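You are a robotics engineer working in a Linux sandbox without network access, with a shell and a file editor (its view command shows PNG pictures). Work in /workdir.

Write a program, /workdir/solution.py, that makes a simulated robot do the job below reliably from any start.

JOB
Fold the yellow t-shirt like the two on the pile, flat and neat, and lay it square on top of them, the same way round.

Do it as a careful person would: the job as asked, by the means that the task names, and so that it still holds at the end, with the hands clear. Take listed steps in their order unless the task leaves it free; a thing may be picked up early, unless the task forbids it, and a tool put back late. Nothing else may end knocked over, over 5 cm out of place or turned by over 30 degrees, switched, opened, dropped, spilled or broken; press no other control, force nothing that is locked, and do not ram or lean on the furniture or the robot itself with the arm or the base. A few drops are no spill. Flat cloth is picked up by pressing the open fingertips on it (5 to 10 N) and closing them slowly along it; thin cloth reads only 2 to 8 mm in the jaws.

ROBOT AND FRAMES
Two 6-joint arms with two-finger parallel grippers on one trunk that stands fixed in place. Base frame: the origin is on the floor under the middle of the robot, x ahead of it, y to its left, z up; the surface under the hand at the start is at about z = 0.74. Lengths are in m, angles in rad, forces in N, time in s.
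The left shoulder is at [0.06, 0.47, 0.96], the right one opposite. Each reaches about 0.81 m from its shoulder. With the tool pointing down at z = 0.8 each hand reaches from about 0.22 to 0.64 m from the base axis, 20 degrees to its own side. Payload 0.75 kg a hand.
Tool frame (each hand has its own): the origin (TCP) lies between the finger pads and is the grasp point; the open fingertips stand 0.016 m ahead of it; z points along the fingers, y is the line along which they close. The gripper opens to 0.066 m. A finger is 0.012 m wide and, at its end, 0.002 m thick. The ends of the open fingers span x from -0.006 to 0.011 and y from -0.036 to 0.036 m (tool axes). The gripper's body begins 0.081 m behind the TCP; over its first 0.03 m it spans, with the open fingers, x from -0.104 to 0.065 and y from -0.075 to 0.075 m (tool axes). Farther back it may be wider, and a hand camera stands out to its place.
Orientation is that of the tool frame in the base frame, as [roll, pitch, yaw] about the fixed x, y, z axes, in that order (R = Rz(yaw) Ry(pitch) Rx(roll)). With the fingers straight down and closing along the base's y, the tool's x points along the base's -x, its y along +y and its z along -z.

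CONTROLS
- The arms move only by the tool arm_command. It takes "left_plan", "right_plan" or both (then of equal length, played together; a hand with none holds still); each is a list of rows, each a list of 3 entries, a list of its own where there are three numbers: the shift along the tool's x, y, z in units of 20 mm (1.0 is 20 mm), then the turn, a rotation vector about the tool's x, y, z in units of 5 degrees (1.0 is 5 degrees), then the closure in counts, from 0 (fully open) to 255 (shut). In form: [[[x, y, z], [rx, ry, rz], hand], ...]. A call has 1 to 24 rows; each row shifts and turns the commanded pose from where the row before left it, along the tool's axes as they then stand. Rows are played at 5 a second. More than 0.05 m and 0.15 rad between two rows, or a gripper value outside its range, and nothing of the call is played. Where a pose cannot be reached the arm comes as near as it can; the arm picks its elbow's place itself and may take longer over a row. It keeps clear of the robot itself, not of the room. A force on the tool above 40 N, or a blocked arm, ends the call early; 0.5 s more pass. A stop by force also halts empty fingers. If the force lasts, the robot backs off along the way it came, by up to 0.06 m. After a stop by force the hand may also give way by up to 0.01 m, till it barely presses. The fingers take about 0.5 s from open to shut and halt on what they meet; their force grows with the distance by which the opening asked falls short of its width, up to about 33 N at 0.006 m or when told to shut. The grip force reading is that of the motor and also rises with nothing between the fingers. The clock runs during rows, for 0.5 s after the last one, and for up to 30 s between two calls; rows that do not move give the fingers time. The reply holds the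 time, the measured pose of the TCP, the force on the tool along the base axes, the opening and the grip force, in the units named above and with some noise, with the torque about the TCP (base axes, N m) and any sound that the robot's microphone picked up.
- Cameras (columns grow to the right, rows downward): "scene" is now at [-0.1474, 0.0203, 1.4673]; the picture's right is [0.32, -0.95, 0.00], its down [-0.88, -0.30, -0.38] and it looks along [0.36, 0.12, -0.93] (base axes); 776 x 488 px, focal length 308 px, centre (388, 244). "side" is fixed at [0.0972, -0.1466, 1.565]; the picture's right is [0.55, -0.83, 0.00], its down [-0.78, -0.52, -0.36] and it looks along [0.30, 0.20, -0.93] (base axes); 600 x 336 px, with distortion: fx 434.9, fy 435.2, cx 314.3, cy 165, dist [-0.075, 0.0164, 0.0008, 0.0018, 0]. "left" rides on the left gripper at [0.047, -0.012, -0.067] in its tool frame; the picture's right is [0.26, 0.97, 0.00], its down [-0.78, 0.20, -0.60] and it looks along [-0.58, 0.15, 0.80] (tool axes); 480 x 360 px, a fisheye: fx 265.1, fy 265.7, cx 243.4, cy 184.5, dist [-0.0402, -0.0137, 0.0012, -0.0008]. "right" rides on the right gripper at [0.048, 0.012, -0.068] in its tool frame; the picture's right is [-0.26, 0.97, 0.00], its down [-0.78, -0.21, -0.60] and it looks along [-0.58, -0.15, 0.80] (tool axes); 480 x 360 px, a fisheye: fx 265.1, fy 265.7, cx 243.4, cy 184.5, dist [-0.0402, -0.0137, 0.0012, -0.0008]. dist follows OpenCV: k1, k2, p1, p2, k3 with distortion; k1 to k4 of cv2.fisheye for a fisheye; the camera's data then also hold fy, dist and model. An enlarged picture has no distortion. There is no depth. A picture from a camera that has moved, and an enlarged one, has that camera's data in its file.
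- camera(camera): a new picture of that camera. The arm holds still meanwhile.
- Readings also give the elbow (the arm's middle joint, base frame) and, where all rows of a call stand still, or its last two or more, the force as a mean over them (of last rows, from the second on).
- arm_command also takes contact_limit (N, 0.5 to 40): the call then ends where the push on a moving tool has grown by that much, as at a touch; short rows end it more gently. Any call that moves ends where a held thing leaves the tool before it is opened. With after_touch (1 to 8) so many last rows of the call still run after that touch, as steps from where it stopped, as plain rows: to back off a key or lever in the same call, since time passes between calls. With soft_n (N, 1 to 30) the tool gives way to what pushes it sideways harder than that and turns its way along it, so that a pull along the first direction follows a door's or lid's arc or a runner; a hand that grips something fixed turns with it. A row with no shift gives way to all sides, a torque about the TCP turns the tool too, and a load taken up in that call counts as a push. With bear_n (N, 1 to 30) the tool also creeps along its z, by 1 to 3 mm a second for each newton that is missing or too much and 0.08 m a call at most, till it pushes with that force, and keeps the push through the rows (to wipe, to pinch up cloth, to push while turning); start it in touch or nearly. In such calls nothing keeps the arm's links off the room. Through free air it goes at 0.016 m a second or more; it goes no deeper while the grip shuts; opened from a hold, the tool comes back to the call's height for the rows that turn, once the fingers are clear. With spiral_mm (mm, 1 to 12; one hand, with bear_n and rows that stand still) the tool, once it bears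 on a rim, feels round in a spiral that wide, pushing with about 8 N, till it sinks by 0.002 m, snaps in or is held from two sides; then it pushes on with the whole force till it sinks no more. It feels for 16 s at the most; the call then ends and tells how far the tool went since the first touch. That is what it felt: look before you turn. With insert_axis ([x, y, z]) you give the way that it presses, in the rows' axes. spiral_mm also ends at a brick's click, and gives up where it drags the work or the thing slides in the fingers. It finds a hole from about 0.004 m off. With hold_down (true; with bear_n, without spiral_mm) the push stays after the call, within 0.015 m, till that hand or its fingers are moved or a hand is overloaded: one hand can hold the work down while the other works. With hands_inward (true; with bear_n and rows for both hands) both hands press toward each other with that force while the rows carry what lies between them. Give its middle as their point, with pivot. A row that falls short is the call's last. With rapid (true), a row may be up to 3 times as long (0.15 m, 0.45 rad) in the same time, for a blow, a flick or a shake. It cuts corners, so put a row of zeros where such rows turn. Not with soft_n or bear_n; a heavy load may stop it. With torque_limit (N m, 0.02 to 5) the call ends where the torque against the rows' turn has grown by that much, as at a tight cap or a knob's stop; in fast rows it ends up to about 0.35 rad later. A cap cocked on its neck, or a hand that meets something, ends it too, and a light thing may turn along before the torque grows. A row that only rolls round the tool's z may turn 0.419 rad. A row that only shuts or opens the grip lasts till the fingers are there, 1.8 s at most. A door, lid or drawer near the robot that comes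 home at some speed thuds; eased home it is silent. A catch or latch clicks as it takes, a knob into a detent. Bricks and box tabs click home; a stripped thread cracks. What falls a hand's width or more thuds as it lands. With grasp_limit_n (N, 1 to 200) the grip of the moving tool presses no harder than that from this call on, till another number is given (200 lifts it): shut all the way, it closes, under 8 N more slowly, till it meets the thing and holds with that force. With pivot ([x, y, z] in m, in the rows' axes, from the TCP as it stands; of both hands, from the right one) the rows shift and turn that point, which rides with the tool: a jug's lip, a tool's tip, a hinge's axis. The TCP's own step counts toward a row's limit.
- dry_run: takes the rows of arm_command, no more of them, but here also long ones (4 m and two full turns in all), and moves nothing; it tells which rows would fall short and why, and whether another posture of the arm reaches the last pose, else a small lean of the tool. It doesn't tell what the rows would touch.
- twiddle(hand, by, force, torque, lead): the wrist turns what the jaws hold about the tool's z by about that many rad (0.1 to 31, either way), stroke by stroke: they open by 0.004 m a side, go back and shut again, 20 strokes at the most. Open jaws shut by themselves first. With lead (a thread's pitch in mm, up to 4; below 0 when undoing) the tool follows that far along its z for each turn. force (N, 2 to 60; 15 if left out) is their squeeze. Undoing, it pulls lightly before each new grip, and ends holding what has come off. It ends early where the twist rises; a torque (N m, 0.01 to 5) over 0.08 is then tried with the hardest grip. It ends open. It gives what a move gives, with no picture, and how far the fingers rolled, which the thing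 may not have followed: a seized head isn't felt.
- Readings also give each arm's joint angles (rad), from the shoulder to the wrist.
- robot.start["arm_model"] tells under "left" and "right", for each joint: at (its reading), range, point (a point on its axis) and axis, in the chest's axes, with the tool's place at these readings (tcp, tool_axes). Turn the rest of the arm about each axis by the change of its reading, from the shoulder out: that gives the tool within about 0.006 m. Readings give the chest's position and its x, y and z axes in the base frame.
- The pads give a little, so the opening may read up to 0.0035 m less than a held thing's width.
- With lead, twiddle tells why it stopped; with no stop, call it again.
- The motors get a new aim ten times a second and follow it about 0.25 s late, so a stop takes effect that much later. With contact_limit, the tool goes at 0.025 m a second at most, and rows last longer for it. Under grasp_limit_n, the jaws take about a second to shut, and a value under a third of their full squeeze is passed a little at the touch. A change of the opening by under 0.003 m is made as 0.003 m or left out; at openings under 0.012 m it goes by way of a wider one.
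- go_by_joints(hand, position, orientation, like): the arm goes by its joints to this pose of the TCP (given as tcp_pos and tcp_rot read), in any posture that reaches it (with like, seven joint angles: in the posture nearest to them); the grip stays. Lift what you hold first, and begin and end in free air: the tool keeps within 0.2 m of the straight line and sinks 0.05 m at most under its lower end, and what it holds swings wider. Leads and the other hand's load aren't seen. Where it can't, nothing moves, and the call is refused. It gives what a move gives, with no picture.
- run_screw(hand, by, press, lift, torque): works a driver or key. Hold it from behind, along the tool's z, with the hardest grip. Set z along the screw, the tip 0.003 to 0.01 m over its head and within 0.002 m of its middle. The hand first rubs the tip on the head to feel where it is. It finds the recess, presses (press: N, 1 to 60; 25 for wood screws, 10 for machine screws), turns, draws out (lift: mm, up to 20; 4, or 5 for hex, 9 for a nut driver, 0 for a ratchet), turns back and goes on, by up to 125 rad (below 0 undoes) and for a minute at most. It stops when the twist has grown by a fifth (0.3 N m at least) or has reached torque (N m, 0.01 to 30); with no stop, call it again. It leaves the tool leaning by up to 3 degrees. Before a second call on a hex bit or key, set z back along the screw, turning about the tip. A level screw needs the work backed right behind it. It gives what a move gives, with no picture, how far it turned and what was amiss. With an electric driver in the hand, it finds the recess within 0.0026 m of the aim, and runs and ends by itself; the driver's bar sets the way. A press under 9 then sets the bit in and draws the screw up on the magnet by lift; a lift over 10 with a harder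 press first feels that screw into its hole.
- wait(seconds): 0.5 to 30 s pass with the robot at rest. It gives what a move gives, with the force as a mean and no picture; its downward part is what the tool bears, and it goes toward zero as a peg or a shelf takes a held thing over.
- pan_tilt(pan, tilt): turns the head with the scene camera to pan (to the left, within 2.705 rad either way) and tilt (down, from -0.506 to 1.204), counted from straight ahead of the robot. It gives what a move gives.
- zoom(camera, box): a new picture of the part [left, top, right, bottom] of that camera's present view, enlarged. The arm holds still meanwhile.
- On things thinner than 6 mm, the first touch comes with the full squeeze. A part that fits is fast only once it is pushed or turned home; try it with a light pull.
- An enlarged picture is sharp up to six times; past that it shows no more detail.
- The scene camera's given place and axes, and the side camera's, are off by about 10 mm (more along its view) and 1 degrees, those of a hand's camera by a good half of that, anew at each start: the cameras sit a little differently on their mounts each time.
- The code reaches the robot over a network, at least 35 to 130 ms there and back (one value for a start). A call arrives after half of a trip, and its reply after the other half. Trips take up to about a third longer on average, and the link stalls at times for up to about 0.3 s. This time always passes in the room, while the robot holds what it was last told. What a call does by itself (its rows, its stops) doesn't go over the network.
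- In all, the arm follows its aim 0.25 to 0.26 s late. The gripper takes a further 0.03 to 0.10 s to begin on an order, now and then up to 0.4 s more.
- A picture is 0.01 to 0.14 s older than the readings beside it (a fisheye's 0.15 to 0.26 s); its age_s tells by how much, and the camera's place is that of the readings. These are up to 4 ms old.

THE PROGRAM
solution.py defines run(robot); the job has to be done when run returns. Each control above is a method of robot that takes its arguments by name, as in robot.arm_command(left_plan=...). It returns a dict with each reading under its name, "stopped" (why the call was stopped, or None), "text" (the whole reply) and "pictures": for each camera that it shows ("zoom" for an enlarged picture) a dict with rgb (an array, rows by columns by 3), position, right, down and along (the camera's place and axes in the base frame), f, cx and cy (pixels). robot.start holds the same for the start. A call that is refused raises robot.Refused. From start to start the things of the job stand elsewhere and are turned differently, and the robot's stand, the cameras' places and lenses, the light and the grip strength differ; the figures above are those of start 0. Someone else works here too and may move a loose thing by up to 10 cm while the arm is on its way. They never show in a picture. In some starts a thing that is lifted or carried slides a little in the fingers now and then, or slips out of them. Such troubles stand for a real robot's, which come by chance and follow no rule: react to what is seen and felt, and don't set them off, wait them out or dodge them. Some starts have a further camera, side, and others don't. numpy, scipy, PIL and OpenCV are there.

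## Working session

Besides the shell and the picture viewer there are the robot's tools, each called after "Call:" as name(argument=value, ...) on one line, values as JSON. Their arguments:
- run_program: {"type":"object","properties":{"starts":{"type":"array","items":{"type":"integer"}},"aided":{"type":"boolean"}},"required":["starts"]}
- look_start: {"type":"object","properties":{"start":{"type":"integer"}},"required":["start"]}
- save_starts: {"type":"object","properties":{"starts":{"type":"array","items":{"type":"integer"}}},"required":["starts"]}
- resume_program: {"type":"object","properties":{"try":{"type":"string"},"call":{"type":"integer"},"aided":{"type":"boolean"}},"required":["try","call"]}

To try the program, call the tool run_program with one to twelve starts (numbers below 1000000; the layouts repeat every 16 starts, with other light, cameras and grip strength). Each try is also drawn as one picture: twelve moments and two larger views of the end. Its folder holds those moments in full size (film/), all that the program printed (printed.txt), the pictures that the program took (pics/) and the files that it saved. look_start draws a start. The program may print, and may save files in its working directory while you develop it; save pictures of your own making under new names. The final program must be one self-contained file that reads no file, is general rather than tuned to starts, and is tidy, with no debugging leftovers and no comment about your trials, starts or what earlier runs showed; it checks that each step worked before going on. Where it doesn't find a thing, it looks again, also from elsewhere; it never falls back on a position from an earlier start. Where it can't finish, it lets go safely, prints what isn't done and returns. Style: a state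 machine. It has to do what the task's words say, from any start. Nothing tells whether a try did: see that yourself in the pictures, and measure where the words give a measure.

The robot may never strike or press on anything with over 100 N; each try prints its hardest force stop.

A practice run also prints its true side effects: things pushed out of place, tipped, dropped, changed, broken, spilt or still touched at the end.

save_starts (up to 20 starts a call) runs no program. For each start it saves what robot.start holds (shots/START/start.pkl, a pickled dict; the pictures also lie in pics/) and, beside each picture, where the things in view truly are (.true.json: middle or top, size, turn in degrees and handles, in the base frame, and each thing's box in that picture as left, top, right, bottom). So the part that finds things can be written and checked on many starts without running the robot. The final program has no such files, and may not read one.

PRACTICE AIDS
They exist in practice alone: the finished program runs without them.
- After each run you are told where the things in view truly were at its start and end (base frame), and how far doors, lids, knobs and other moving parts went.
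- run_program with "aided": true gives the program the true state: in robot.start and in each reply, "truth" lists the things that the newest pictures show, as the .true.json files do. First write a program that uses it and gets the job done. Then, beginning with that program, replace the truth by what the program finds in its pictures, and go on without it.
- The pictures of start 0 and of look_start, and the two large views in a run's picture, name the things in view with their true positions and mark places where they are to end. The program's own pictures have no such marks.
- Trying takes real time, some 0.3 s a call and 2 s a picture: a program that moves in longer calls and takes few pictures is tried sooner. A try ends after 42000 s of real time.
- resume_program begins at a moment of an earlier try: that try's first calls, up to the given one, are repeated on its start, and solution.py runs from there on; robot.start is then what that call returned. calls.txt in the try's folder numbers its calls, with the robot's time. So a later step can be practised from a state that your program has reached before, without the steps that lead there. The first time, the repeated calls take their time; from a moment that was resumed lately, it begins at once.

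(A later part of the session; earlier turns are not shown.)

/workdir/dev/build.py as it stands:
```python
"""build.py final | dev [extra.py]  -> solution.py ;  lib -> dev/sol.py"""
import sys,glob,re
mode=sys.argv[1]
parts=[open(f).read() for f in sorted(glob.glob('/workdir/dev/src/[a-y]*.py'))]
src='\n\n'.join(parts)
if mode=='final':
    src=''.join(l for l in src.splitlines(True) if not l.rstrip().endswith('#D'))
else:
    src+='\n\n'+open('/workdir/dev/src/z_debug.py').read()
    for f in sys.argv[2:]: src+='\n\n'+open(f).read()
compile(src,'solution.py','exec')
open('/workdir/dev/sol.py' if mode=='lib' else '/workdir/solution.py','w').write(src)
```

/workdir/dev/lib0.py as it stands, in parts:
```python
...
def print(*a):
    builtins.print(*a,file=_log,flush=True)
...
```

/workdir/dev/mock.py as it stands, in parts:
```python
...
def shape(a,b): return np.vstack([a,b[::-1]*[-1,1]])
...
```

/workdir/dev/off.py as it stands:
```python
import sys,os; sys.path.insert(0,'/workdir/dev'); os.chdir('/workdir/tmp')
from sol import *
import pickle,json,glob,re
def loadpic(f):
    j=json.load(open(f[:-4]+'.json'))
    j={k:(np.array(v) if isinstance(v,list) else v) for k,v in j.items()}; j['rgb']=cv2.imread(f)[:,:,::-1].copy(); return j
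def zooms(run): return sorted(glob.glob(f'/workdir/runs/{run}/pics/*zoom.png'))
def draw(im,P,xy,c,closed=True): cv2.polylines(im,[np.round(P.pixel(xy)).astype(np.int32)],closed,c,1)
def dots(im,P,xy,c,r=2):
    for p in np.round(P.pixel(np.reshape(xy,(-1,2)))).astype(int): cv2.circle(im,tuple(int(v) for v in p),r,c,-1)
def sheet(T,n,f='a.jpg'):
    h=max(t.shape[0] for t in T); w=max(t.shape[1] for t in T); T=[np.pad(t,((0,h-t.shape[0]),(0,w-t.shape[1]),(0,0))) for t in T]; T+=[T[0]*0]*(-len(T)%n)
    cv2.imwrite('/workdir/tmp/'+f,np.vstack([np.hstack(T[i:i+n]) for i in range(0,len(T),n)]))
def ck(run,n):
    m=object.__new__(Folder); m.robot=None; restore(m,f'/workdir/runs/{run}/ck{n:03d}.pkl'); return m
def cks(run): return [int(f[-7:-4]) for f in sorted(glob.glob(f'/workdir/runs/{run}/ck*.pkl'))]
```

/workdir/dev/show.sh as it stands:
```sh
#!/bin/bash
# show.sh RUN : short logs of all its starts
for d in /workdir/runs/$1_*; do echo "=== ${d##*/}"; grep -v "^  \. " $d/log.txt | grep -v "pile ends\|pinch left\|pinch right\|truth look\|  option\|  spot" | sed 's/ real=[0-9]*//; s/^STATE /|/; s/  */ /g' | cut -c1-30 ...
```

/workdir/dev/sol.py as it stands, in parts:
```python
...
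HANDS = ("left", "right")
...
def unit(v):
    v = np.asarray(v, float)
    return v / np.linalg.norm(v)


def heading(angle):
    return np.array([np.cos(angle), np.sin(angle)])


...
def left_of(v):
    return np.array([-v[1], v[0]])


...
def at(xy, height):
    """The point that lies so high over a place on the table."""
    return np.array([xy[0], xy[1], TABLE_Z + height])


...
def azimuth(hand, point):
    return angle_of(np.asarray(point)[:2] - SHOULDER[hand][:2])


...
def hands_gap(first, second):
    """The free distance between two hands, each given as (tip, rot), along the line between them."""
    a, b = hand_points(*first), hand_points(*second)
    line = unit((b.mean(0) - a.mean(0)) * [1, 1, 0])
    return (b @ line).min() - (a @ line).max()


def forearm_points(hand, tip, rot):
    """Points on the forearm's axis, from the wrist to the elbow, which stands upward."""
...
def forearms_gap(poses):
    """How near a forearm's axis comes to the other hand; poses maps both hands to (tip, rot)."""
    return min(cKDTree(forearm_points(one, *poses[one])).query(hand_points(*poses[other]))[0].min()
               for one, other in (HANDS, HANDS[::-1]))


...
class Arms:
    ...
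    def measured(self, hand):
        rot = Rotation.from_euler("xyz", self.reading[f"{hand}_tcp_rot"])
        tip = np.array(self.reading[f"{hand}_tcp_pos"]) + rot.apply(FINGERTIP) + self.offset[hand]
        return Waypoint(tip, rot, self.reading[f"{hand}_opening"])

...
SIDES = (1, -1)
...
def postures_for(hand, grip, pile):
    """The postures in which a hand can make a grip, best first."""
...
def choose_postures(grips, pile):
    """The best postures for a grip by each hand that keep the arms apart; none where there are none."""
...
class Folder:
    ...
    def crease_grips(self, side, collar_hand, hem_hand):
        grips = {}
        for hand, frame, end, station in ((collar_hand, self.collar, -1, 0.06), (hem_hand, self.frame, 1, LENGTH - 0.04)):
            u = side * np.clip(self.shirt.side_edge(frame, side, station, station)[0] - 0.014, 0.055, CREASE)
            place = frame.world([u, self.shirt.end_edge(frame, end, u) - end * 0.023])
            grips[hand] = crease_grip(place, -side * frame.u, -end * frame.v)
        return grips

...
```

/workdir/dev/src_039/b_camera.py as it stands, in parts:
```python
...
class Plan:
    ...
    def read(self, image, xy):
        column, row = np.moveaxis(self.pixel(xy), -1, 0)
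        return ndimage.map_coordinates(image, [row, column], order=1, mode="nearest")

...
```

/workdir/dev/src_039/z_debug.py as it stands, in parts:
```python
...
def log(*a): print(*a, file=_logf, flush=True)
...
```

```bash
cd /workdir; for s in 113 118; do echo == $s; awk '/STATE take_strip/{f=1} f' runs/039_start$s/log.txt | grep -v "pile ends" | cut -c1-420 | head -24; done
```

```text
== 113
STATE take_strip call=55 t=79.6 real=1113
   pinch left meet [0.458 0.195] place [0.455 0.2  ] cost 0.45 fingers [ 0.08   0.059 -0.995] y [-0.595  0.804  0.   ] right meet [0.362 0.124] place [0.359 0.129] cost 0.46 fingers [ 0.518  0.383 -0.765] y [-0.595  0.804 -0.   ]
  . t=84.2 real=1123 n=16 l:[0.456 0.198 0.791] lag[ 1 -2  6] F[-2  3  3] o=58.2 r:[0.359 0.126 0.784] lag[ 0 -4 -1] F[ -5 -13   3] o=57.8
  . t=85.6 real=1148 n=3 l:[0.456 0.198 0.745] lag[ 2 -3  7] F[-2  2  5] o=58.2 r:[0.362 0.134 0.75 ] lag[ 4  2 12] F[ -4 -12  12] o=57.8
  . t=88.1 real=1254 n=9 l:[0.453 0.198 0.758] lag[ -5   1 -12] F[ 0  0 -6] o=3.0 r:[0.359 0.124 0.753] lag[ -3  -3 -17] F[ 5 14 -7] o=6.1
   RETRY ['left']
  . t=89.4 real=1305 n=1 l:[0.453 0.197 0.759] lag[ -4   1 -11] F[-2  1 -6] o=57.9
  . t=90.6 real=1355 n=3 l:[0.454 0.196 0.747] lag[ 3 -3  9] F[ 2 -1  5] o=57.9
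  . t=93.1 real=1455 n=9 l:[0.449 0.196 0.762] lag[-5  2 -8] F[ 4 -4 -6] o=2.6
   RETRY ['left']
  . t=94.3 real=1499 n=1 l:[0.448 0.196 0.762] lag[-6  2 -8] F[ 4 -2 -7] o=57.9
  . t=95.6 real=1542 n=3 l:[0.45  0.194 0.747] lag[ 2 -3  9] F[0 1 6] o=57.8
  . t=98.1 real=1621 n=9 l:[0.446 0.192 0.76 ] lag[ -5   0 -10] F[ 4 -3 -7] o=2.6
STATE lay_on_pile call=65 t=98.1 real=1621
  . t=100.4 real=1671 n=8 l:[0.462 0.197 0.997] lag[ -1  -2 -13] F[ 1 -1 -5] o=2.6 r:[0.359 0.119 0.991] lag[  1  -2 -19] F[ 0  3 -6] o=6.1
  . t=102.3 real=1708 n=16 l:[0.489 0.115 1.009] lag[-79 222  36] F[-5  6 -2] o=2.6 r:[0.423 0.03  0.999] lag[-185  263   26] F[ 6 10 -4] o=6.1
   TEXT ['time_s: 102.3', 'right hand out of reach, approached as far as the arm can: row 3 (row 3: joint 4, 6 at its end (1 is at the shoulder); short by 0.004 m and 0.017 rad)']
   FAILED a hand fell short of its way
STATE recover call=69 t=102.3 real=1708
  . t=103.5 real=1732 n=20 l:[0.47  0.107 1.005] lag[  6  -1 240] F[ 10 -14   2] o=2.6 r:[0.42  0.029 0.999] lag[-61 -13 234] F[ 6 10 -5] o=6.1
   TEXT ['time_s: 103.5', 'right hand out of reach, approached as far as the arm can: row 1 (row 1: joint 4, 6 at its end (1 is at the shoulder); short by 0.012 m and 0.105 rad)']
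   FAILED a hand fell short of its way
STATE release call=70 t=103.5 real=1732
  . t=104.8 real=1750 n=2 l:[0.468 0.132 1.037] lag[-2  0  2] F[ 10 -11   1] o=32.5 r:[0.418 0.013 1.025] lag[-2  9 -5] F[ 7 10 -4] o=32.0
== 118
STATE take_strip call=59 t=91.2 real=1484
   pinch left meet [0.45  0.168] place [0.444 0.169] cost 0.46 fingers [-0.015 -0.564 -0.825] y [ 1.    -0.026  0.   ] right meet [0.447 0.055] place [0.441 0.055] cost 0.36 fingers [ 0.015  0.564 -0.825] y [-1.     0.026  0.   ]
  . t=95.6 real=1493 n=16 l:[0.442 0.168 0.788] lag[-2 -1  3] F[-6  5  3] o=58.6 r:[0.44  0.053 0.786] lag[-1 -2  1] F[-11 -11   3] o=57.8
  . t=97.0 real=1517 n=3 l:[0.445 0.165 0.748] lag[ 0 -5 10] F[-9  5 14] o=58.6 r:[0.442 0.056 0.744] lag[ 0 -1  6] F[ -9 -10   7] o=57.8
  . t=99.4 real=1596 n=9 l:[0.448 0.165 0.762] lag[-3 -4 -8] F[ 7 -4 -7] o=6.1 r:[0.443 0.055 0.755] lag[ -5  -1 -15] F[11 12 -8] o=5.4
STATE lay_on_pile call=63 t=99.4 real=1596
  . t=101.6 real=1652 n=8 l:[0.44  0.167 1.001] lag[-10  -8  -9] F[ 0 -5 -6] o=6.1 r:[0.436 0.055 0.993] lag[-11   5 -17] F[ 1  6 -5] o=5.4
   pile again [0. 0.]
  . t=104.9 real=1727 n=10 l:[ 0.505 -0.162  0.972] lag[-15 -11  -1] F[-5  2  2] o=6.1 r:[ 0.485 -0.268  0.979] lag[-4  4  6] F[0 1 4] o=5.4
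  . t=108.2 real=1817 n=11 l:[ 0.337 -0.109  0.803] lag[-7 -4 -9] F[  9 -14  -7] o=5.1 r:[ 0.325 -0.224  0.821] lag[13  3 17] F[5 4 3] o=5.4
   TEXT ['time_s: 108.2', 'right hand out of reach, approached as far as the arm can: row 11 (row 11: joint 6 at its end (1 is at the shoulder); short by 0.018 m and 0.0 rad)']
  . t=109.6 real=1859 n=6 l:[ 0.351 -0.071  0.798] lag[  3  -5 -85] F[  9 -10  -8] o=30.1 r:[ 0.321 -0.245  0.819] lag[  7  23 -82] F[ 4  2 -7] o=30.4
   TEXT ['time_s: 109.6', 'right hand out of reach, approached as far as the arm can: row 3 (row 3: joint 6 at its end (1 is at the shoulder); short by 0.017 m and 0.0 rad)']
   FAILED a hand fell short of its way
STATE recover call=73 t=109.6 real=1859
STATE release call=73 t=109.6 real=1859
  . t=111.1 real=1887 n=2 l:[ 0.353 -0.046  0.832] lag[2 0 4] F[  8 -10  -6] o=33.1 r:[ 0.323 -0.272  0.849] lag[ 1 -1  0] F[ 4  1 -9] o=30.4
  . t=114.5 real=1896 n=14 l:[0.238 0.499 1.007] lag[-2 -1 -3] F[-2 -2 -5] o=33.1 r:[ 0.238 -0.5    1.006] lag[-2  0 -4] F[-1  2 -6] o=30.4
   restated left [-0.003 -0.001 -0.005] None
   restated right [-0.002  0.001 -0.004] None
STATE check_pile call=77 t=116.2 real=1902
  . t=117.4 real=1907 n=2 l:[0.237 0.499 1.006] lag[-3 -1 -4] F[-2  0 -2] o=33.1 r:[ 0.238 -0.499  1.006] lag[-2  1 -4] F[ 2 -3  0] o=30.4
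   truth look [[0.46, -0.097, 0.775], [0.432, -0.221, 0.796], [0.461, -0.146, 0.79], [0.427, -0.173, 0.788]] [0.5, -0.197, 0.782] open 0.3 top 0.823 corners [[0.305, -0.257], [0.491, -0.28], [0.506, -0.131], [0.317, -0.103]]
   TRUE on pile: corners [[89.0, 78.0], [67.0, -108.0], [-81.0, -87.0], [-63.0, 103.0]] centre [ 0. 13.] neck [-16. -97.] own [[-103.0, -34.0], [24.0, -37.0], [-56.0, -47.0], [-22.0, -20.0]] top 0.823 pile [0.402, -0.189, 0.77] -104.0
```

```bash
cd /workdir; cat dev/shape.py | head -40; cd dev; python3 shape.py 039
```

```text
"""shape.py RUN... : packet outlines in the pile's frame"""
from off import *
T=[]
for r in sys.argv[1:]:
  for d in sorted(glob.glob(f'/workdir/runs/{r}' if '_' in r else f'/workdir/runs/{r}_*')):
    run=d.split('/')[-1]; L=open(d+'/log.txt').read()
    n=re.findall(r'STATE finish call=(\d+)',L); s=re.findall(r'  strip \[([\d.]+)',L)
    if not n or 'STATE check_pile' not in L: continue
    try: m=ck(run,int(n[0]))
    except Exception as e: print(run,e); continue
    o=true_outline(m.shirt.plan,m.shirt.outline,.026); p=m.pile.frame.local(o)*1000
    lo,hi=p.min(0),p.max(0); R=cv2.minAreaRect(p.astype(np.float32)); A=cv2.contourArea(p.astype(np.float32))
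    E=[np.array([np.max(sd*p[np.abs(p[:,1]-v)<5,0],initial=0) for v in range(-70,71,10)]) for sd in (-1,1)]
    print(run[:3],run[9:],'strip',s[-1] if s else '',f'u {lo[0]:.0f} {hi[0]:.0f} v {lo[1]:.0f} {hi[1]:.0f} size {hi[0]-lo[0]:.0f}x{hi[1]-lo[1]:.0f} minrect {min(R[1]):.0f}x{max(R[1]):.0f} fill {A/R[1][0]/R[1][1]:.2f} median w {np.median(E[0]+E[1]):.0f} fold w {(E[0]+E[1])[-2]:.0f} out {E[0].max()-np.median(E[0]):.0f} {E[1].max()-np.median(E[1]):.0f}')
    g=np.stack(np.meshgrid(np.arange(-150,150),np.arange(-150,150)),-1)/1000; W=m.pile.frame.world(g)
    im=np.ascontiguousarray(m.shirt.plan.view.sample(np.dstack([W,np.full((300,300),TABLE_Z+.055)]))[:,:,::-1])
    cv2.rectangle(im,(60,50),(240,249),(0,0,255),1); cv2.rectangle(im,(35,25),(265,274),(255,255,255),1); cv2.putText(im,run.replace('start',''),(3,13),0,.45,(255,0,0),1); T.append(im)
sheet(T,6)
039 111 strip 0.167 u -91 96 v -104 97 size 186x201 minrect 186x200 fill 0.85 median w 172 fold w 161 out 3 10
039 114 strip 0.174 u -100 91 v -86 107 size 191x193 minrect 181x189 fill 0.90 median w 176 fold w 173 out 9 5
039 115 strip 0.154 u -98 64 v -114 99 size 162x212 minrect 162x213 fill 0.77 median w 148 fold w 155 out 4 9
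039 116 strip 0.154 u -93 87 v -92 95 size 181x188 minrect 181x186 fill 0.86 median w 169 fold w 158 out 4 7
039 117 strip 0.155 u -85 105 v -98 97 size 190x195 minrect 190x194 fill 0.84 median w 176 fold w 167 out 4 8
039 118 strip 0.174 u -102 86 v -99 100 size 188x199 minrect 180x193 fill 0.84 median w 161 fold w 159 out 17 2
039 119 strip 0.159 u -103 85 v -102 100 size 187x202 minrect 189x199 fill 0.83 median w 179 fold w 153 out 8 6
039 120 strip 0.151 u -85 76 v -104 92 size 160x195 minrect 160x194 fill 0.85 median w 149 fold w 146 out 5 7
039 121 strip 0.154 u -85 92 v -108 91 size 177x199 minrect 171x195 fill 0.84 median w 159 fold w 153 out 3 17
```

View /workdir/tmp/a.jpg

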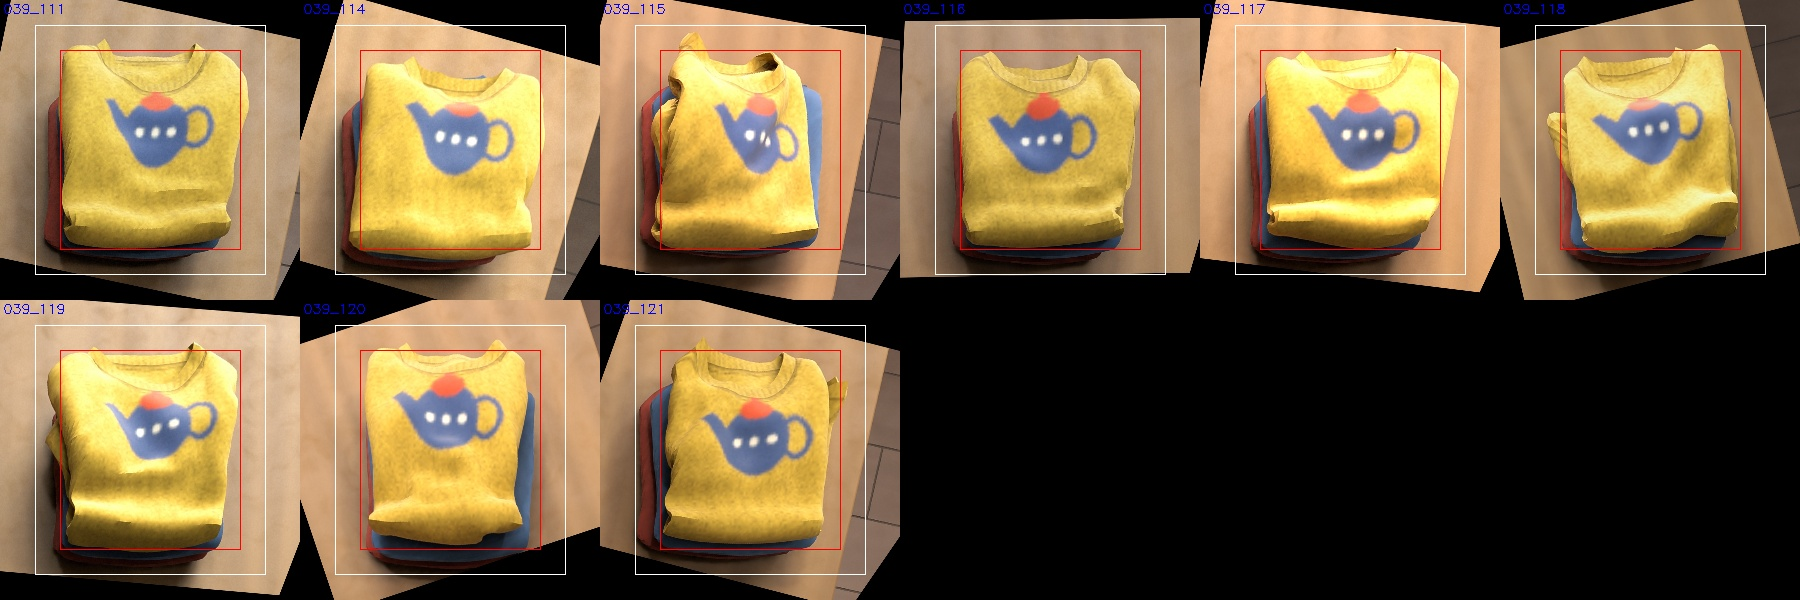

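```bash
cd /workdir; dev/show.sh 039 | awk '/^=== /{p=($2 ~ /112|113|115|118/)} p' | sed 's/edge \[[^]]*\]//g; s/TEXT \[[^]]*\]//g' | cut -c1-620 | head -50; ls runs/039_start112/*.jpg runs/039_start113/*.jpg | xargs -n1 basename | tr '\n' ' '; python3 - <<'E'
import cv2,numpy as np
a=[cv2.imread(f'/workdir/runs/039_start{s}/mont0.jpg') for s in (112,113)]
a=[cv2.resize(x,None,fx=.62,fy=.62,interpolation=cv2.INTER_AREA) for x in a]
h=max(x.shape[0] for x in a); cv2.imwrite('/workdir/tmp/a.jpg',np.hstack([np.pad(x,((0,h-x.shape[0]),(0,10),(0,0))) for x in a]))
E
```

```text
=== 039_start112
|survey call=0 t=0.0  camera 4 [-0.008 -0.007 0.007 -0.019 0. -0.006 0.002 -0.004 -0.002 0.004] cost 2.8 worst 1.1 mm 
|assess call=8 t=9.1  hem 0.42 area 0.030 print False frame [0.291 0.229] [ 0.135 -0.991] |choose_opening call=12 t=12.2  upper 0.32 |open_heap call=12 t=12.2 |spread call=16 t=20.2  span 0.33029983359845505 0.3600000000000001 |recover call=23 t=27.5 |release call=24 t=30.5  restated left [-0.002 -0.001 -0.006] None  restated right [-0.003 0.001 -0.005] None 
|assess call=28 t=37.6  hem 0.68 area 0.056 print True frame [0.621 0.085] [-0.995 0.1 ] |choose_opening call=32 t=38.6  upper 0.47 |open_heap call=32 t=38.6  FAILED the shirt lies out of reach |draw_in call=32 t=38.6 |recover call=37 t=48.7 |release call=40 t=56.3  restated left [-0.001 0. -0.001] None  restated right [-0.002 0.001 -0.006] None 
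|assess call=44 t=62.4  hem 0.48 area 0.050 print True frame [0.147 0.126] [ 0.979 -0.205] |choose_opening call=48 t=63.4  upper 0.46 |open_heap call=48 t=63.4  FAILED the shirt lies out of reach |draw_in call=48 t=63.4 |recover call=53 t=73.2 |release call=56 t=80.8  restated left [-0.001 0.001 -0.001] None  restated right [-0.003 0.002 -0.004] None 
|assess call=60 t=86.7  hem 0.54 area 0.049 print True frame [0.64 0.336] [-0.731 -0.682] |choose_opening call=64 t=87.8  upper 0.48 |open_heap call=64 t=87.8   |spread call=69 t=97.1  span 0.38804074736071037 0.39 |lay_open call=74 t=102.6 
|assess call=76 t=109.0  hem 0.55 area 0.045 print True frame [0.212 0.141] [0.996 0.084] |choose_opening call=80 t=112.2  upper 0.45 |open_heap call=80 t=112.2    RETRY ['right'] |spread call=88 t=127.2  span 0.3886180983219801 0.39 |lay_open call=91 t=131.0 
|assess call=93 t=137.3  hem 0.66 area 0.039 print True frame [0.221 0.142] [1. 0.001] |choose_opening call=97 t=140.6  upper 0.43 |open_heap call=97 t=140.6 Traceback (most recent call last):  File "solution.py", line 1587, in run  try: Folder(Counted(robot)).run()  ~~~~~~~~~~~~~~~~~~~~~~~~~~^^  File "solution.py", line 1463, in run  checkpoint(self, state) #D  ~~~~~~~~~~^^^^^^^^^^^^^  File "solution.py", line 1584, in checkpoint  if t>LIMIT and state.__name__ in ('open_heap','hang_by_sleeves','hang_by_hem','hang_by_crease') or t>LIMIT+70: raise KeyboardInterrupt  ^^^^^^^^^^^^^^^^^^^^^^^ KeyboardInterrupt  
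=== 039_start113
|survey call=0 t=0.0  camera 4 [ 0.001 -0.005 0.004 0.012 -0.001 -0.024 -0.004 -0.003 0.004 0.004] cost 4.0 worst 2.1 mm 
|assess call=8 t=8.6  hem 0.41 area 0.031 print False frame [0.467 0.279] [-0.257 -0.966] |choose_opening call=12 t=11.9  upper 0.33 |open_heap call=12 t=11.9 |spread call=16 t=20.9  span 0.3858571592141356 0.39 |lay_open call=24 t=29.1 
|assess call=26 t=35.8  hem 0.91 area 0.087 print True frame [0.725 0.081] [-0.994 -0.105]  collar 0.0111 at [0.013 0.085] [-0.994 -0.105] |hang_by_crease call=30 t=38.8 
|stretch_crease call=34 t=48.5  span 0.3373688560873032 asked 0.35300000000000004 |tuck_sides call=38 t=55.5 
|check_strip call=40 t=61.6  strip [0.175 0.377] [0.526 0.003] [-0.595 0.804] ends 0.014 0.389      strip collar 0.009986464496130693 [-0.001 0.002] print [-0.013 0.099]  bumps 0.012 off middle 0.009 |hang_by_edge call=44 t=65.2 
|check_strip call=44 t=65.2  strip [0.175 0.378] [0.526 0.003] [-0.595 0.804] ends 0.015 0.389      strip collar 0.010003727817137365 [-0. 0.002] print [-0.013 0.099]  bumps 0.012 off middle 0.009 |fetch_pile call=48 t=67.0 
|check_strip call=51 t=77.2  strip [0.175 0.377] [0.526 0.003] [-0.595 0.804] ends 0.015 0.389      strip collar 0.010093733776366829 [-0.001 0.003] print [-0.013 0.099]  bumps 0.012 off middle 0.009 |take_strip call=55 t=79.6  RETRY ['left']  RETRY ['left'] |lay_on_pile call=65 t=98.1    FAILED a hand fell short of its way |recover call=69 t=102.3    FAILED a hand fell short of its way |release call=70 t=103.5      FAILED a hand fell short of its way |recover call=72 t=106.2 |release call=72 t=106.2  restated left [-0. 0. -0.001] None  restated right [-0.001 0. -0.004] None 
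|assess call=76 t=112.1  hem 0.41 area 0.027 print True frame [ 0.351 -0.189] [0.283 0.959] |choose_opening call=80 t=113.1  upper 0.33 |open_heap call=80 t=113.1    FAILED a hand fell short of its way |recover call=81 t=115.5 |release call=81 t=115.5  restated left [ 0.001 0.001 -0.001] None  restated right [-0.003 0.001 -0.004] None 
|assess call=85 t=120.0  hem 0.42 area 0.027 print True frame [ 0.347 -0.187] [0.297 0.955] |choose_opening call=89 t=121.0  upper 0.34 |open_heap call=89 t=121.0    FAILED a hand fell short of its way |recover call=90 t=123.5 |release call=90 t=123.5  restated left [ 0.001 -0.001 -0.002] None  restated right [-0.002 0.002 -0.005] None 
|assess call=94 t=128.0  hem 0.42 area 0.027 print True frame [ 0.348 -0.187] [0.292 0.956] |choose_opening call=98 t=129.1  upper 0.34 |open_heap call=98 t=129.1    FAILED a hand fell short of its way |recover call=99 t=131.4 |release call=99 t=131.4  restated left [ 0.001 0. -0.001] None  restated right [-0.003 0.001 -0.005] None 
|assess call=103 t=136.0  hem 0.42 area 0.027 print True frame [ 0.349 -0.188] [0.291 0.957] |choose_opening call=107 t=137.1  upper 0.34 |open_heap call=107 t=137.1 Traceback (most recent call last):  File "solution.py", line 1587, in run  try: Folder(Counted(robot)).run()  ~~~~~~~~~~~~~~~~~~~~~~~~~~^^  File "solution.py", line 1463, in run  checkpoint(self, state) #D  ~~~~~~~~~~^^^^^^^^^^^^^  File "solution.py", line 1584, in checkpoint  if t>LIMIT and state.__name__ in ('open_heap','hang_by_sleeves','hang_by_hem','hang_by_crease') or t>LIMIT+70: raise KeyboardInterrupt  ^^^^^^^^^^^^^^^^^^^^^^^ KeyboardInterrup
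=== 039_start115
|survey call=0 t=0.0  camera 4 [-0.005 -0.002 -0.006 -0.014 0.015 0.006 0.002 0. -0.001 -0. ] cost 1.2 worst 0.6 mm 
|assess call=8 t=9.0  hem 0.40 area 0.029 print False frame [0.322 0.318] [-0.121 -0.993] |choose_opening call=12 t=12.2  upper 0.31 |open_heap call=12 t=12.2 |spread call=16 t=20.3  span 0.3857894219552467 0.39 |lay_open call=24 t=28.1 
|assess call=26 t=34.2  hem 0.95 area 0.081 print True frame [0.733 0.113] [-1. -0.027]  collar 0.0093 at [0.011 0.111] [-1. -0.027] |hang_by_crease call=30 t=37.6 
|stretch_crease call=34 t=46.6  span 0.3460013586200304 asked 0.36700000000000005 |tuck_sides call=39 t=53.1 
|check_strip call=41 t=60.0  strip [0.162 0.369] [0.638 0.097] [-0.999 0.044] ends 0.023 0.384      strip collar 0.008268399772803563 [0.011 0.007] print [0.003 0.096]  bumps 0.004 off middle 0.007 |hang_by_edge call=45 t=64.3 
|stretch_crease call=49 t=73.8  span 0.34863584319072255 asked 0.36700000000000005 |tuck_sides call=54 t=80.0 
|check_strip call=56 t=87.3  strip [0.154 0.365] [0.634 0.098] [-0.998 0.07 ] ends 0.026 0.385      strip collar 0.009457997336095737 [-0.005 0.015] print [0.005 0.106]  bumps 0.002 off middle 0.009 |take_strip call=60 t=91.7 |lay_on_pile call=64 t=100.0  pile again [-0. -0.] 
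|check_pile call=74 t=111.3  TRUE on pile: corners [[-91.0, 98.0], [67.0, 90.0], [48.0, -75.0], [-72.0, -102.0]] centre [-28. 12.] neck [-40. -97.] own [[-45.0, -59.0], [-18.0, -48.0], [-49.0, -16.0], [-42.0, -28.0]] top 0.833 pile [0.345, -0.295, 0.77] -80.0  result size [-0.016 0.016] low [-0.01 -0.009] high [-0.026 0.007] turn 5.0 out 0.014  packet edges L [81. 85. 97. 98. 92. 89. 94. 96.] R [50. 53. 55. 56. 57. 59. 62. 65.] ends [[-116, -90, 3], [99, 98, 87]] print [ 1. -11.] |finish call=77 t=115.5 
=== 039_start118
|survey call=0 t=0.0  camera 4 [-0.005 -0.001 0.002 0.006 0.003 -0.005 -0.001 -0.001 0.002 0.001] cost 0.6 worst 0.8 mm 
|assess call=8 t=9.3  hem 0.43 area 0.030 print False frame [0.259 0.344] [ 0.375 -0.927] |choose_opening call=12 t=12.9  upper 0.33 |open_heap call=12 t=12.9 |spread call=16 t=22.1  span 0.3898854768405812 0.39 |lay_open call=24 t=30.0 
|assess call=26 t=36.6  hem 0.98 area 0.088 print True frame [0.714 0.137] [-0.998 -0.069]  collar 0.0090 at [0.013 0.082] [-0.998 -0.069] |hang_by_crease call=30 t=40.0 
|stretch_crease call=34 t=49.1  span 0.34482341024290275 asked 0.36700000000000005 |tuck_sides call=39 t=55.2 
|check_strip call=41 t=61.9  strip [0.165 0.371] [0.621 0.097] [-0.998 0.061] ends 0.013 0.379      strip collar 0.008998189188201748 [0.018 0.004] print [0.006 0.096]  bumps 0.001 off middle 0.010 |hang_by_edge call=45 t=66.1 
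|stretch_crease call=49 t=75.2  span 0.3387865566834834 asked 0.35300000000000004 |tuck_sides call=53 t=80.3 
|check_strip call=55 t=86.9  strip [0.174 0.374] [0.643 0.108] [-1. 0.026] ends 0.013 0.378      strip collar 0.008389254895635103 [0.008 0.001] print [0.001 0.094]  bumps 0.004 off middle 0.005 |take_strip call=59 t=91.2 |lay_on_pile call=63 t=99.4  pile again [0. 0.]      FAILED a hand fell short of its way |recover call=73 t=109.6 |release call=73 t=109.6  restated left [-0.003 -0.001 -0.005] None  restated right [-0.002 0.001 -0.004] None 
|check_pile call=77 t=116.2  TRUE on pile: corners [[89.0, 78.0], [67.0, -108.0], [-81.0, -87.0], [-63.0, 103.0]] centre [ 0. 13.] neck [-16. -97.] own [[-103.0, -34.0], [24.0, -37.0], [-56.0, -47.0], [-22.0, -20.0]] top 0.823 pile [0.402, -0.189, 0.77] -104.0  result size [0.012 0.011] low [-0.01 -0.003] high [0.002 0.008] turn 9.0 out 0.007  packet edges L [ 85. 85. 102. 98. 92. 81. 73. 69.] R [72. 76. 79. 84. 85. 86. 87. 86.] ends [[-90, -91, -103], [95, 98, 85]] print [ -4. -17.] |finish call=80 t=117.4 
mont0.jpg v00_assess.jpg v01_hang.jpg v02_assess.jpg v03_assess.jpg v04_assess.jpg v05_hang.jpg v06_assess.jpg v07_hang.jpg v08_assess.jpg mont0.jpg v00_assess.jpg v01_hang.jpg v02_assess.jpg v03_check_strip.jpg v04_check_strip.jpg v05_check_strip.jpg v06_packet.jpg v07_assess.jpg v08_assess.jpg v09_assess.jpg v10_assess.jpg 
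```

View /workdir/tmp/a.jpg

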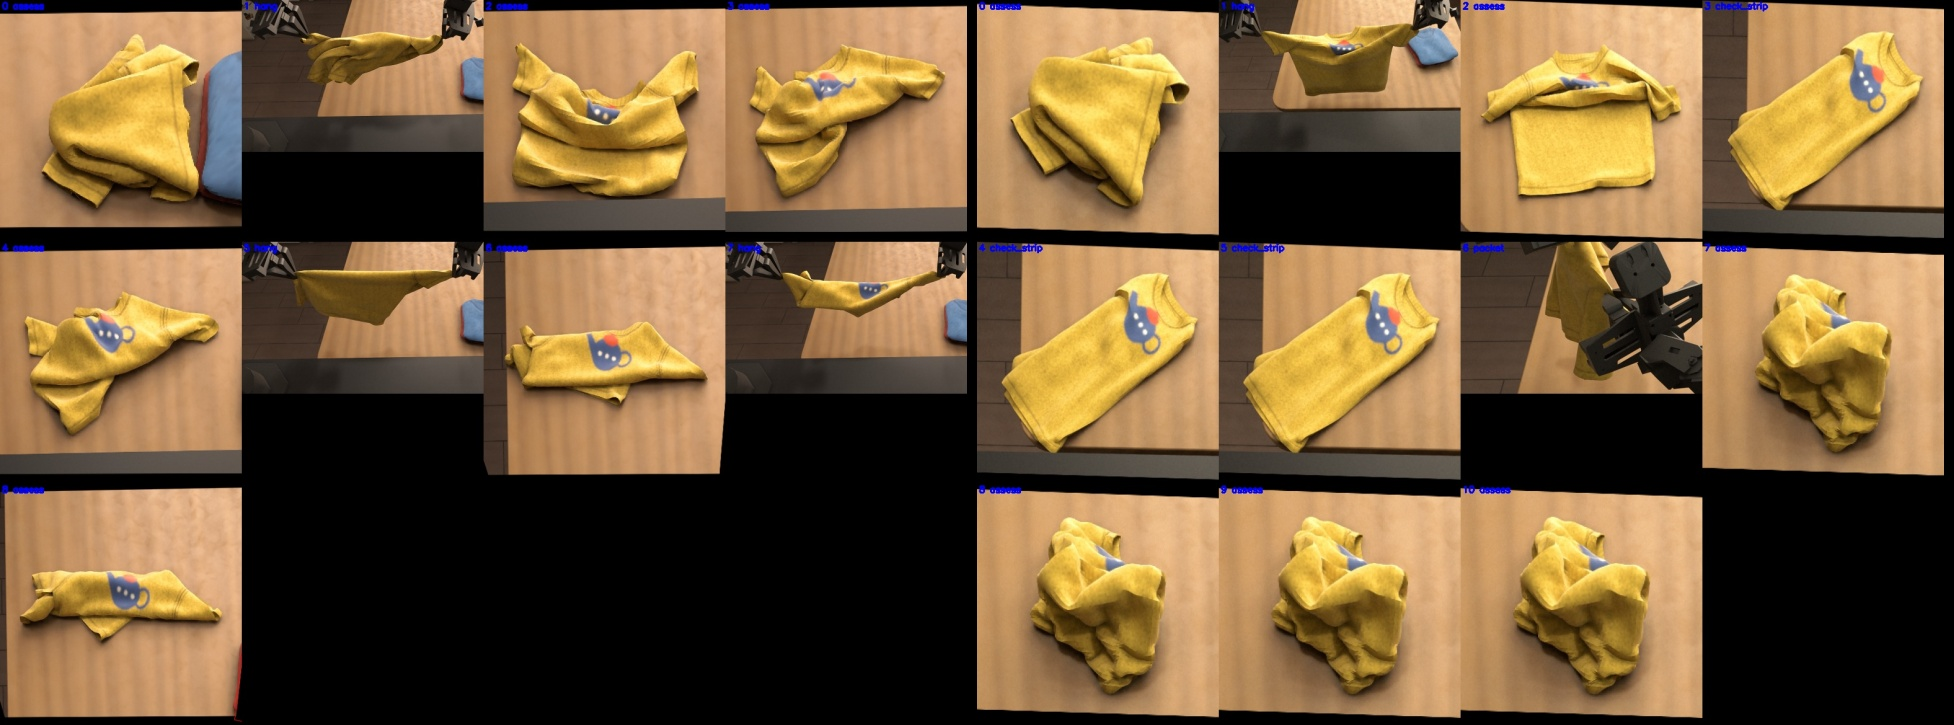

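```bash
cd /workdir; python3 - <<'E'
import pickle,numpy as np
s=pickle.load(open('shots/100/start.pkl','rb'))
m=s['arm_model']; print(m.keys())
for h in ('left','right'):
    for k,v in m[h].items():
        if isinstance(v,list) and isinstance(v[0],dict):
            for j in v: print(h,j)
        else: print(h,k,v)
print(s['left_joint angles'],s['left_tcp_pos'],s['left_tcp_rot'],s['left_elbow'])
E
grep -h "option" runs/039_start113/log.txt runs/038_start97/log.txt | head -8; grep -l "at its end" runs/03*/log.txt | tr '\n' ' '; cat dev/off.py | head -30
```

```text
dict_keys(['left', 'right'])
left at [1.04458, 0.16336, 0.0, 1.31144, -0.0007, 1.68285, 1.04161]
left range [[-3.05433, 3.05433], [-1.81514, 1.22173], [0.0, 0.0], [0.03491, 3.10669], [-3.05433, 3.05433], [-1.8326, 2.19911], [-3.05433, 3.05433]]
left point [[0.06, 0.47, -0.0481], [0.06, 0.47, 0.0], [0.06, 0.47, 0.0], [0.114, 0.377, 0.2863], [0.214, 0.2049, 0.3055], [0.264, 0.1188, 0.3151], [0.2632, 0.1203, 0.2103]]
left axis [[0.0, 0.0, -1.0], [0.8647, 0.5022, 0.0], [0.0, 0.0, 0.0], [0.8647, 0.5022, 0.0], [-0.4999, 0.8608, -0.0958], [0.8647, 0.5023, 0.0006], [0.0075, -0.0143, 0.9999]]
left slides [False, False, False, False, False, False, False]
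left tcp [0.2626, 0.1216, 0.1153]
left tool_axes [[-1.0, 0.0021, 0.0068], [0.0022, 0.9999, 0.0142], [-0.0067, 0.0143, -0.9999]]
right at [0.70616, 0.11205, 0.0, 1.48632, -0.0007, 1.55893, 0.69848]
right range [[-3.05433, 3.05433], [-1.81514, 1.22173], [0.0, 0.0], [0.03491, 3.10669], [-3.05433, 3.05433], [-1.8326, 2.19911], [-3.05433, 3.05433]]
right point [[0.06, -0.47, -0.048], [0.06, -0.47, 0.0], [0.06, -0.47, 0.0], [0.1305, -0.4098, 0.2915], [0.2826, -0.2801, 0.286], [0.3587, -0.2152, 0.2832], [0.3575, -0.2164, 0.1785]]
right axis [[0.0, 0.0, 1.0], [-0.6489, 0.7608, 0.0], [0.0, 0.0, 0.0], [-0.6489, 0.7608, 0.0], [0.7606, 0.6487, -0.0275], [-0.6489, 0.7608, -0.0007], [-0.0115, -0.0108, -0.9999]]
right slides [False, False, False, False, False, False, False]
right tcp [0.3565, -0.2174, 0.0835]
right tool_axes [[-0.9999, -0.0068, 0.0108], [-0.0069, 0.9999, -0.0107], [-0.0107, -0.0108, -0.9999]]
[1.045, 0.164, 0.0, 1.311, 0.0, 1.682, 1.042] [0.2624, 0.1216, 1.0753] [3.127, -0.007, 3.14] [0.1141, 0.377, 1.246]
   option 1 right 2.11 0.08 [ 0.56 -0.02] [-0.643  0.766]
   option -1 left 1.12 0.00 [0.65 0.06] [-1.  0.]
   option 1 left 2.33 0.00 [0.65 0.1 ] [-1.  0.]
runs/039_start113/log.txt runs/039_start118/log.txt import sys,os; sys.path.insert(0,'/workdir/dev'); os.chdir('/workdir/tmp')
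from sol import *
import pickle,json,glob,re
def loadpic(f):
    j=json.load(open(f[:-4]+'.json'))
    j={k:(np.array(v) if isinstance(v,list) else v) for k,v in j.items()}; j['rgb']=cv2.imread(f)[:,:,::-1].copy(); return j
def zooms(run): return sorted(glob.glob(f'/workdir/runs/{run}/pics/*zoom.png'))
def draw(im,P,xy,c,closed=True): cv2.polylines(im,[np.round(P.pixel(xy)).astype(np.int32)],closed,c,1)
def dots(im,P,xy,c,r=2):
    for p in np.round(P.pixel(np.reshape(xy,(-1,2)))).astype(int): cv2.circle(im,tuple(int(v) for v in p),r,c,-1)
def sheet(T,n,f='a.jpg'):
    h=max(t.shape[0] for t in T); w=max(t.shape[1] for t in T); T=[np.pad(t,((0,h-t.shape[0]),(0,w-t.shape[1]),(0,0))) for t in T]; T+=[T[0]*0]*(-len(T)%n)
    cv2.imwrite('/workdir/tmp/'+f,np.vstack([np.hstack(T[i:i+n]) for i in range(0,len(T),n)]))
def ck(run,n):
    m=object.__new__(Folder); m.robot=None; restore(m,f'/workdir/runs/{run}/ck{n:03d}.pkl'); return m
def cks(run): return [int(f[-7:-4]) for f in sorted(glob.glob(f'/workdir/runs/{run}/ck*.pkl'))]
```

```bash
cd /workdir; cat > tmp/w.py <<'E'
import sys; sys.path.insert(0,'/workdir/dev')
from off import *
import sol
def wrist_angles(hand,tip,rot):
    p=forearm_points(hand,tip,rot); f=unit(p[0]-p[-1]); s=np.r_[left_of(heading(azimuth(hand,p[0]))),0]
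    m=np.array([np.cross(s,f),s,f])@rot.as_matrix()
    return np.array([np.arctan2(m[1,2],m[0,2]),np.arccos(m[2,2]),np.arctan2(m[2,1],-m[2,0])])
if __name__=='__main__':
  for run in ('039_start113','039_start118','039_start114'):
    for n in cks(run):
        m=ck(run,n)
        if m.state_name in('lay_on_pile','recover','check_pile','tuck_sides','stretch_crease') :
            r=m.arms.reading
            print(run[-3:],n,m.state_name,*[f"{h[0]} {np.round(r[h+'_joint angles'][4:],2)} {wrist_angles(h,m.arms.measured(h).tip-m.arms.offset[h],m.arms.measured(h).rot).round(2)}" for h in HANDS])
  m=ck('039_start113',30)
  for side,hands in itertools.product(SIDES,(HANDS,HANDS[::-1])):
    g=m.crease_grips(side,*hands); print(side,hands,{h:(x.meet,len(postures_for(h,x,m.pile))) for h,x in g.items()},bool(choose_postures(g,m.pile)))
    o=[postures_for(h,x,m.pile) for h,x in g.items()]
    G=[(hands_gap(*[(at(p.place,0),p.rot) for p in c]),forearms_gap({h:(at(p.place,0),p.rot) for h,p in zip(g,c)})) for c in itertools.product(*o)]
    if G: print('   gaps',np.max(G,0), max([b for a,b in G if a>.012],default=0))
E
python3 dev/build.py lib dev/x_par.py; python3 tmp/w.py
```

```text
113 34 stretch_crease l [-0.69  1.06  1.65] [ 0.69  1.05 -1.65] r [-0.32  0.54  0.47] [-0.32  0.54  0.47]
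113 38 tuck_sides l [ 0.04  0.98 -0.08] [-0.05  0.98  0.08] r [-0.7   1.54  1.31] [-0.69  1.54  1.32]
113 65 lay_on_pile l [-0.11  0.92  1.36] [ 0.12  0.92 -1.36] r [-0.72  0.58  1.09] [-0.72  0.58  1.1 ]
113 69 recover l [-0.67  1.24  1.29] [ 0.67  1.23 -1.3 ] r [-3.06  0.28  3.06] [-3.06  0.29  3.07]
118 34 stretch_crease l [-0.52  0.59  0.8 ] [ 0.52  0.59 -0.8 ] r [-0.72  0.9   1.58] [-0.72  0.9   1.58]
118 39 tuck_sides l [-0.21  1.02  0.32] [ 0.21  1.01 -0.32] r [-0.62  1.77  1.25] [-0.62  1.77  1.25]
118 49 stretch_crease l [-0.59  0.61  0.78] [ 0.59  0.6  -0.78] r [-0.05  0.99  1.28] [-0.05  0.99  1.29]
118 53 tuck_sides l [-0.33  1.04  0.4 ] [ 0.33  1.05 -0.4 ] r [-0.04  1.7   1.19] [-0.04  1.7   1.19]
118 63 lay_on_pile l [ 0.91  0.72 -1.86] [-0.91  0.72  1.85] r [ 0.58  0.75 -1.09] [ 0.58  0.75 -1.08]
118 77 check_pile l [ 0.29  1.43 -1.22] [-0.29  1.43  1.22] r [ 0.28  1.44 -1.22] [ 0.28  1.44 -1.22]
114 34 stretch_crease l [-0.4   0.86  0.86] [ 0.4   0.87 -0.86] r [-0.78  0.87  1.42] [-0.78  0.88  1.42]
114 39 tuck_sides l [-0.28  0.95  0.64] [ 0.28  0.95 -0.64] r [-0.61  1.36  1.04] [-0.61  1.35  1.04]
114 52 lay_on_pile l [ 0.52  0.78 -1.45] [-0.52  0.78  1.45] r [ 0.71  0.71 -1.17] [ 0.71  0.71 -1.17]
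114 62 check_pile l [ 1.27  0.35 -1.48] [-1.27  0.35  1.49] r [ 1.18  1.6  -2.34] [ 1.19  1.6  -2.34]
1 ('left', 'right') {'left': (array([ 0.61, -0.02]), 0), 'right': (array([ 0.373, -0.032]), 63)} False
1 ('right', 'left') {'right': (array([ 0.61, -0.02]), 2), 'left': (array([ 0.373, -0.032]), 56)} True
   gaps [0.045 0.1  ] 0.09965673287578806
-1 ('left', 'right') {'left': (array([0.59 , 0.129]), 34), 'right': (array([0.355, 0.117]), 11)} True
   gaps [0.105 0.13 ] 0.12951433753015257
-1 ('right', 'left') {'right': (array([0.59 , 0.129]), 0), 'left': (array([0.355, 0.117]), 63)} False
```

```bash
cd /workdir; cat > tmp/tw.py <<'E'
import re,glob,sys,numpy as np
np.set_printoptions(precision=2,suppress=True,linewidth=200)
def mv(l):
    return [(m[0],np.array(m[1].split(),float),np.array(m[2].split(),float),float(m[3])) for m in re.findall(r'([lr]):\[([^\]]*)\] lag\[([^\]]*)\] F\[[^\]]*\] o=([\d.]+)',l)]
R=[]
for r in sys.argv[1:]:
  for d in sorted(glob.glob(f'/workdir/runs/{r}_*')):
    L=open(d+'/log.txt').read().splitlines()
    I=[i for i,l in enumerate(L) if l.startswith('STATE tuck_sides')]
    if not I: continue
    i=I[0]; J=[j for j in range(i,len(L)) if L[j].startswith('   edge')]
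    if len(J)<2 or sum(l.startswith('  . ') for l in L[i:J[0]])>3: continue
    e=sum(np.array(re.findall(r'-?\d+',L[j]),float) for j in J[:2])
    k=max(j for j in range(i) if L[j].startswith('STATE stretch')); pin=[mv(l) for l in L[k-3:k] if l.startswith('  . ')]
    st=mv([l for l in L[k:i] if l.startswith('  . ')][-1]); tk=mv(L[i+1])
    c={x[0]:x for x in pin[-2]}; o={x[0]:x for x in pin[-1]}
    if len(c)<2: continue
    row=[]
    for n in (0,1):
        h=st[n][0]; row+=[c[h][1][2]*1000-740,st[n][2][2],tk[n][2][2],tk[n][2][1],o[h][3]]
    print(d[-12:],st[0][0],'collar',e[:3].mean().round(),'mid',e[3:7].mean().round(),'hem',e[7:].mean().round(),'| contact,lagz0,lagz1,lagy1,open',np.array(row[:5]),np.array(row[5:]))
    R.append([int(r[:3])]+[e[:3].mean(),e[7:].mean()]+row)
R=np.array(R)
for r in set(R[:,0]): R[R[:,0]==r,1:3]-=R[R[:,0]==r,1:3].mean(0)
print('sd',R[:,1:].std(0)); print(np.corrcoef(R[:,1:].T)[:2])
E
python3 tmp/tw.py 032 038 039
```

```text
/032_start68 l collar 121.0 mid 130.0 hem 140.0 | contact,lagz0,lagz1,lagy1,open [  8.  -18.   -1.   -6.    3.8] [  6.  -14.  -13.   -6.    3.6]
/032_start77 l collar 126.0 mid 134.0 hem 143.0 | contact,lagz0,lagz1,lagy1,open [  3.  -16.   -3.   -4.    3.9] [  3. -11.  -9.  -6.   3.]
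/032_start80 l collar 135.0 mid 138.0 hem 143.0 | contact,lagz0,lagz1,lagy1,open [ 5. -8. -2. -3.  5.] [  1.  -13.   -9.   -7.    2.2]
/032_start83 l collar 119.0 mid 133.0 hem 141.0 | contact,lagz0,lagz1,lagy1,open [ 6.  -3.  -3.  -5.   4.2] [  8.  -14.   -8.   -4.    3.5]
/032_start85 l collar 139.0 mid 144.0 hem 149.0 | contact,lagz0,lagz1,lagy1,open [ 4.  -9.  -2.  -5.   3.4] [ 5.   0.  -9.  -4.   3.7]
/032_start87 l collar 158.0 mid 147.0 hem 140.0 | contact,lagz0,lagz1,lagy1,open [  5.  -22.  -12.  -14.    4.8] [  4.  -16.    2.   -9.    3.6]
/032_start89 l collar 124.0 mid 132.0 hem 139.0 | contact,lagz0,lagz1,lagy1,open [  9.  -11.    0.   -5.    3.5] [  5.   -7.  -10.   -4.    3.5]
/032_start91 l collar 135.0 mid 145.0 hem 145.0 | contact,lagz0,lagz1,lagy1,open [  5.  -18.   -5.   -2.    4.1] [  7.  -14.  -10.   -9.    3.1]
/032_start94 l collar 133.0 mid 145.0 hem 150.0 | contact,lagz0,lagz1,lagy1,open [ 8.   2.   3.  -7.   6.2] [  8.  -16.    0.   -7.    2.9]
038_start101 l collar 135.0 mid 144.0 hem 149.0 | contact,lagz0,lagz1,lagy1,open [  5.  -19.   -2.   -6.    2.7] [  6.  -11.   -7.   -4.    3.4]
038_start105 l collar 155.0 mid 159.0 hem 160.0 | contact,lagz0,lagz1,lagy1,open [ 9.  -1.  -2.  -9.   4.6] [  5.  -12.   -9.   -6.    2.9]
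038_start107 l collar 142.0 mid 143.0 hem 148.0 | contact,lagz0,lagz1,lagy1,open [  5.  -12.   -4.   -8.    3.6] [  7.  -13.  -12.   -8.    3.2]
038_start110 l collar 139.0 mid 146.0 hem 155.0 | contact,lagz0,lagz1,lagy1,open [  7.  -18.   -4.   -5.    4.6] [  7.  -12.   -9.   -7.    3.5]
/038_start96 l collar 158.0 mid 158.0 hem 160.0 | contact,lagz0,lagz1,lagy1,open [ 2. -1.  0. -5.  4.] [  0.  -13.  -10.   -6.    3.4]
/038_start98 l collar 156.0 mid 160.0 hem 161.0 | contact,lagz0,lagz1,lagy1,open [ 4.  -5.   0.  -6.   3.2] [ 10.  -10.   -8.   -7.    3.2]
/038_start99 l collar 141.0 mid 150.0 hem 158.0 | contact,lagz0,lagz1,lagy1,open [  6.  -18.   -1.   -4.    3.8] [  8.  -12.   -9.   -2.    3.3]
039_start111 l collar 154.0 mid 166.0 hem 165.0 | contact,lagz0,lagz1,lagy1,open [  5.  -12.   -1.   -7.    3.4] [  8.  -10.   -8.   -6.    3.1]
039_start113 r collar 164.0 mid 166.0 hem 179.0 | contact,lagz0,lagz1,lagy1,open [  7.  -15.   -9.   10.    4.2] [ 1.   1.   5.  -2.   3.4]
039_start114 l collar 167.0 mid 173.0 hem 167.0 | contact,lagz0,lagz1,lagy1,open [  4.   -8.    3.  -11.    3.8] [  9.  -11.  -10.   -7.    4.3]
039_start115 l collar 143.0 mid 148.0 hem 161.0 | contact,lagz0,lagz1,lagy1,open [ 6.  -5.  -3.  -6.   2.9] [  8.  -11.   -9.   -7.    4.1]
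039_start116 l collar 146.0 mid 152.0 hem 152.0 | contact,lagz0,lagz1,lagy1,open [ 8. -1. -1. -4.  4.] [  8.  -13.  -11.   -6.    3.6]
039_start117 l collar 152.0 mid 152.0 hem 151.0 | contact,lagz0,lagz1,lagy1,open [ 5.   1.  -2.  -1.   3.6] [  6.  -13.   -8.   -4.    4.5]
039_start118 l collar 157.0 mid 160.0 hem 163.0 | contact,lagz0,lagz1,lagy1,open [ 6.  -3.  -2.  -7.   4.3] [  6.  -7. -10.  -7.   3.]
039_start119 r collar 139.0 mid 150.0 hem 158.0 | contact,lagz0,lagz1,lagy1,open [  5.  -23.   -2.   11.    3.1] [ 5.  -3.   5.   0.   3.5]
039_start120 l collar 142.0 mid 145.0 hem 149.0 | contact,lagz0,lagz1,lagy1,open [  7.   -5.    3.  -10.    4.3] [  8.  -10.   -6.   -6.    2.2]
039_start121 l collar 142.0 mid 147.0 hem 154.0 | contact,lagz0,lagz1,lagy1,open [ 9. -3.  0. -5.  4.] [  6.  -10.   -9.   -3.    2.9]
sd [9.88 6.41 1.83 7.48 3.19 5.17 0.71 2.47 4.21 4.7  2.15 0.51]
[[ 1.    0.56 -0.34  0.08 -0.34 -0.22  0.28 -0.27  0.05  0.26 -0.38  0.11]
 [ 0.56  1.   -0.16  0.01 -0.15  0.27  0.2  -0.22  0.42  0.33  0.05  0.04]]
```

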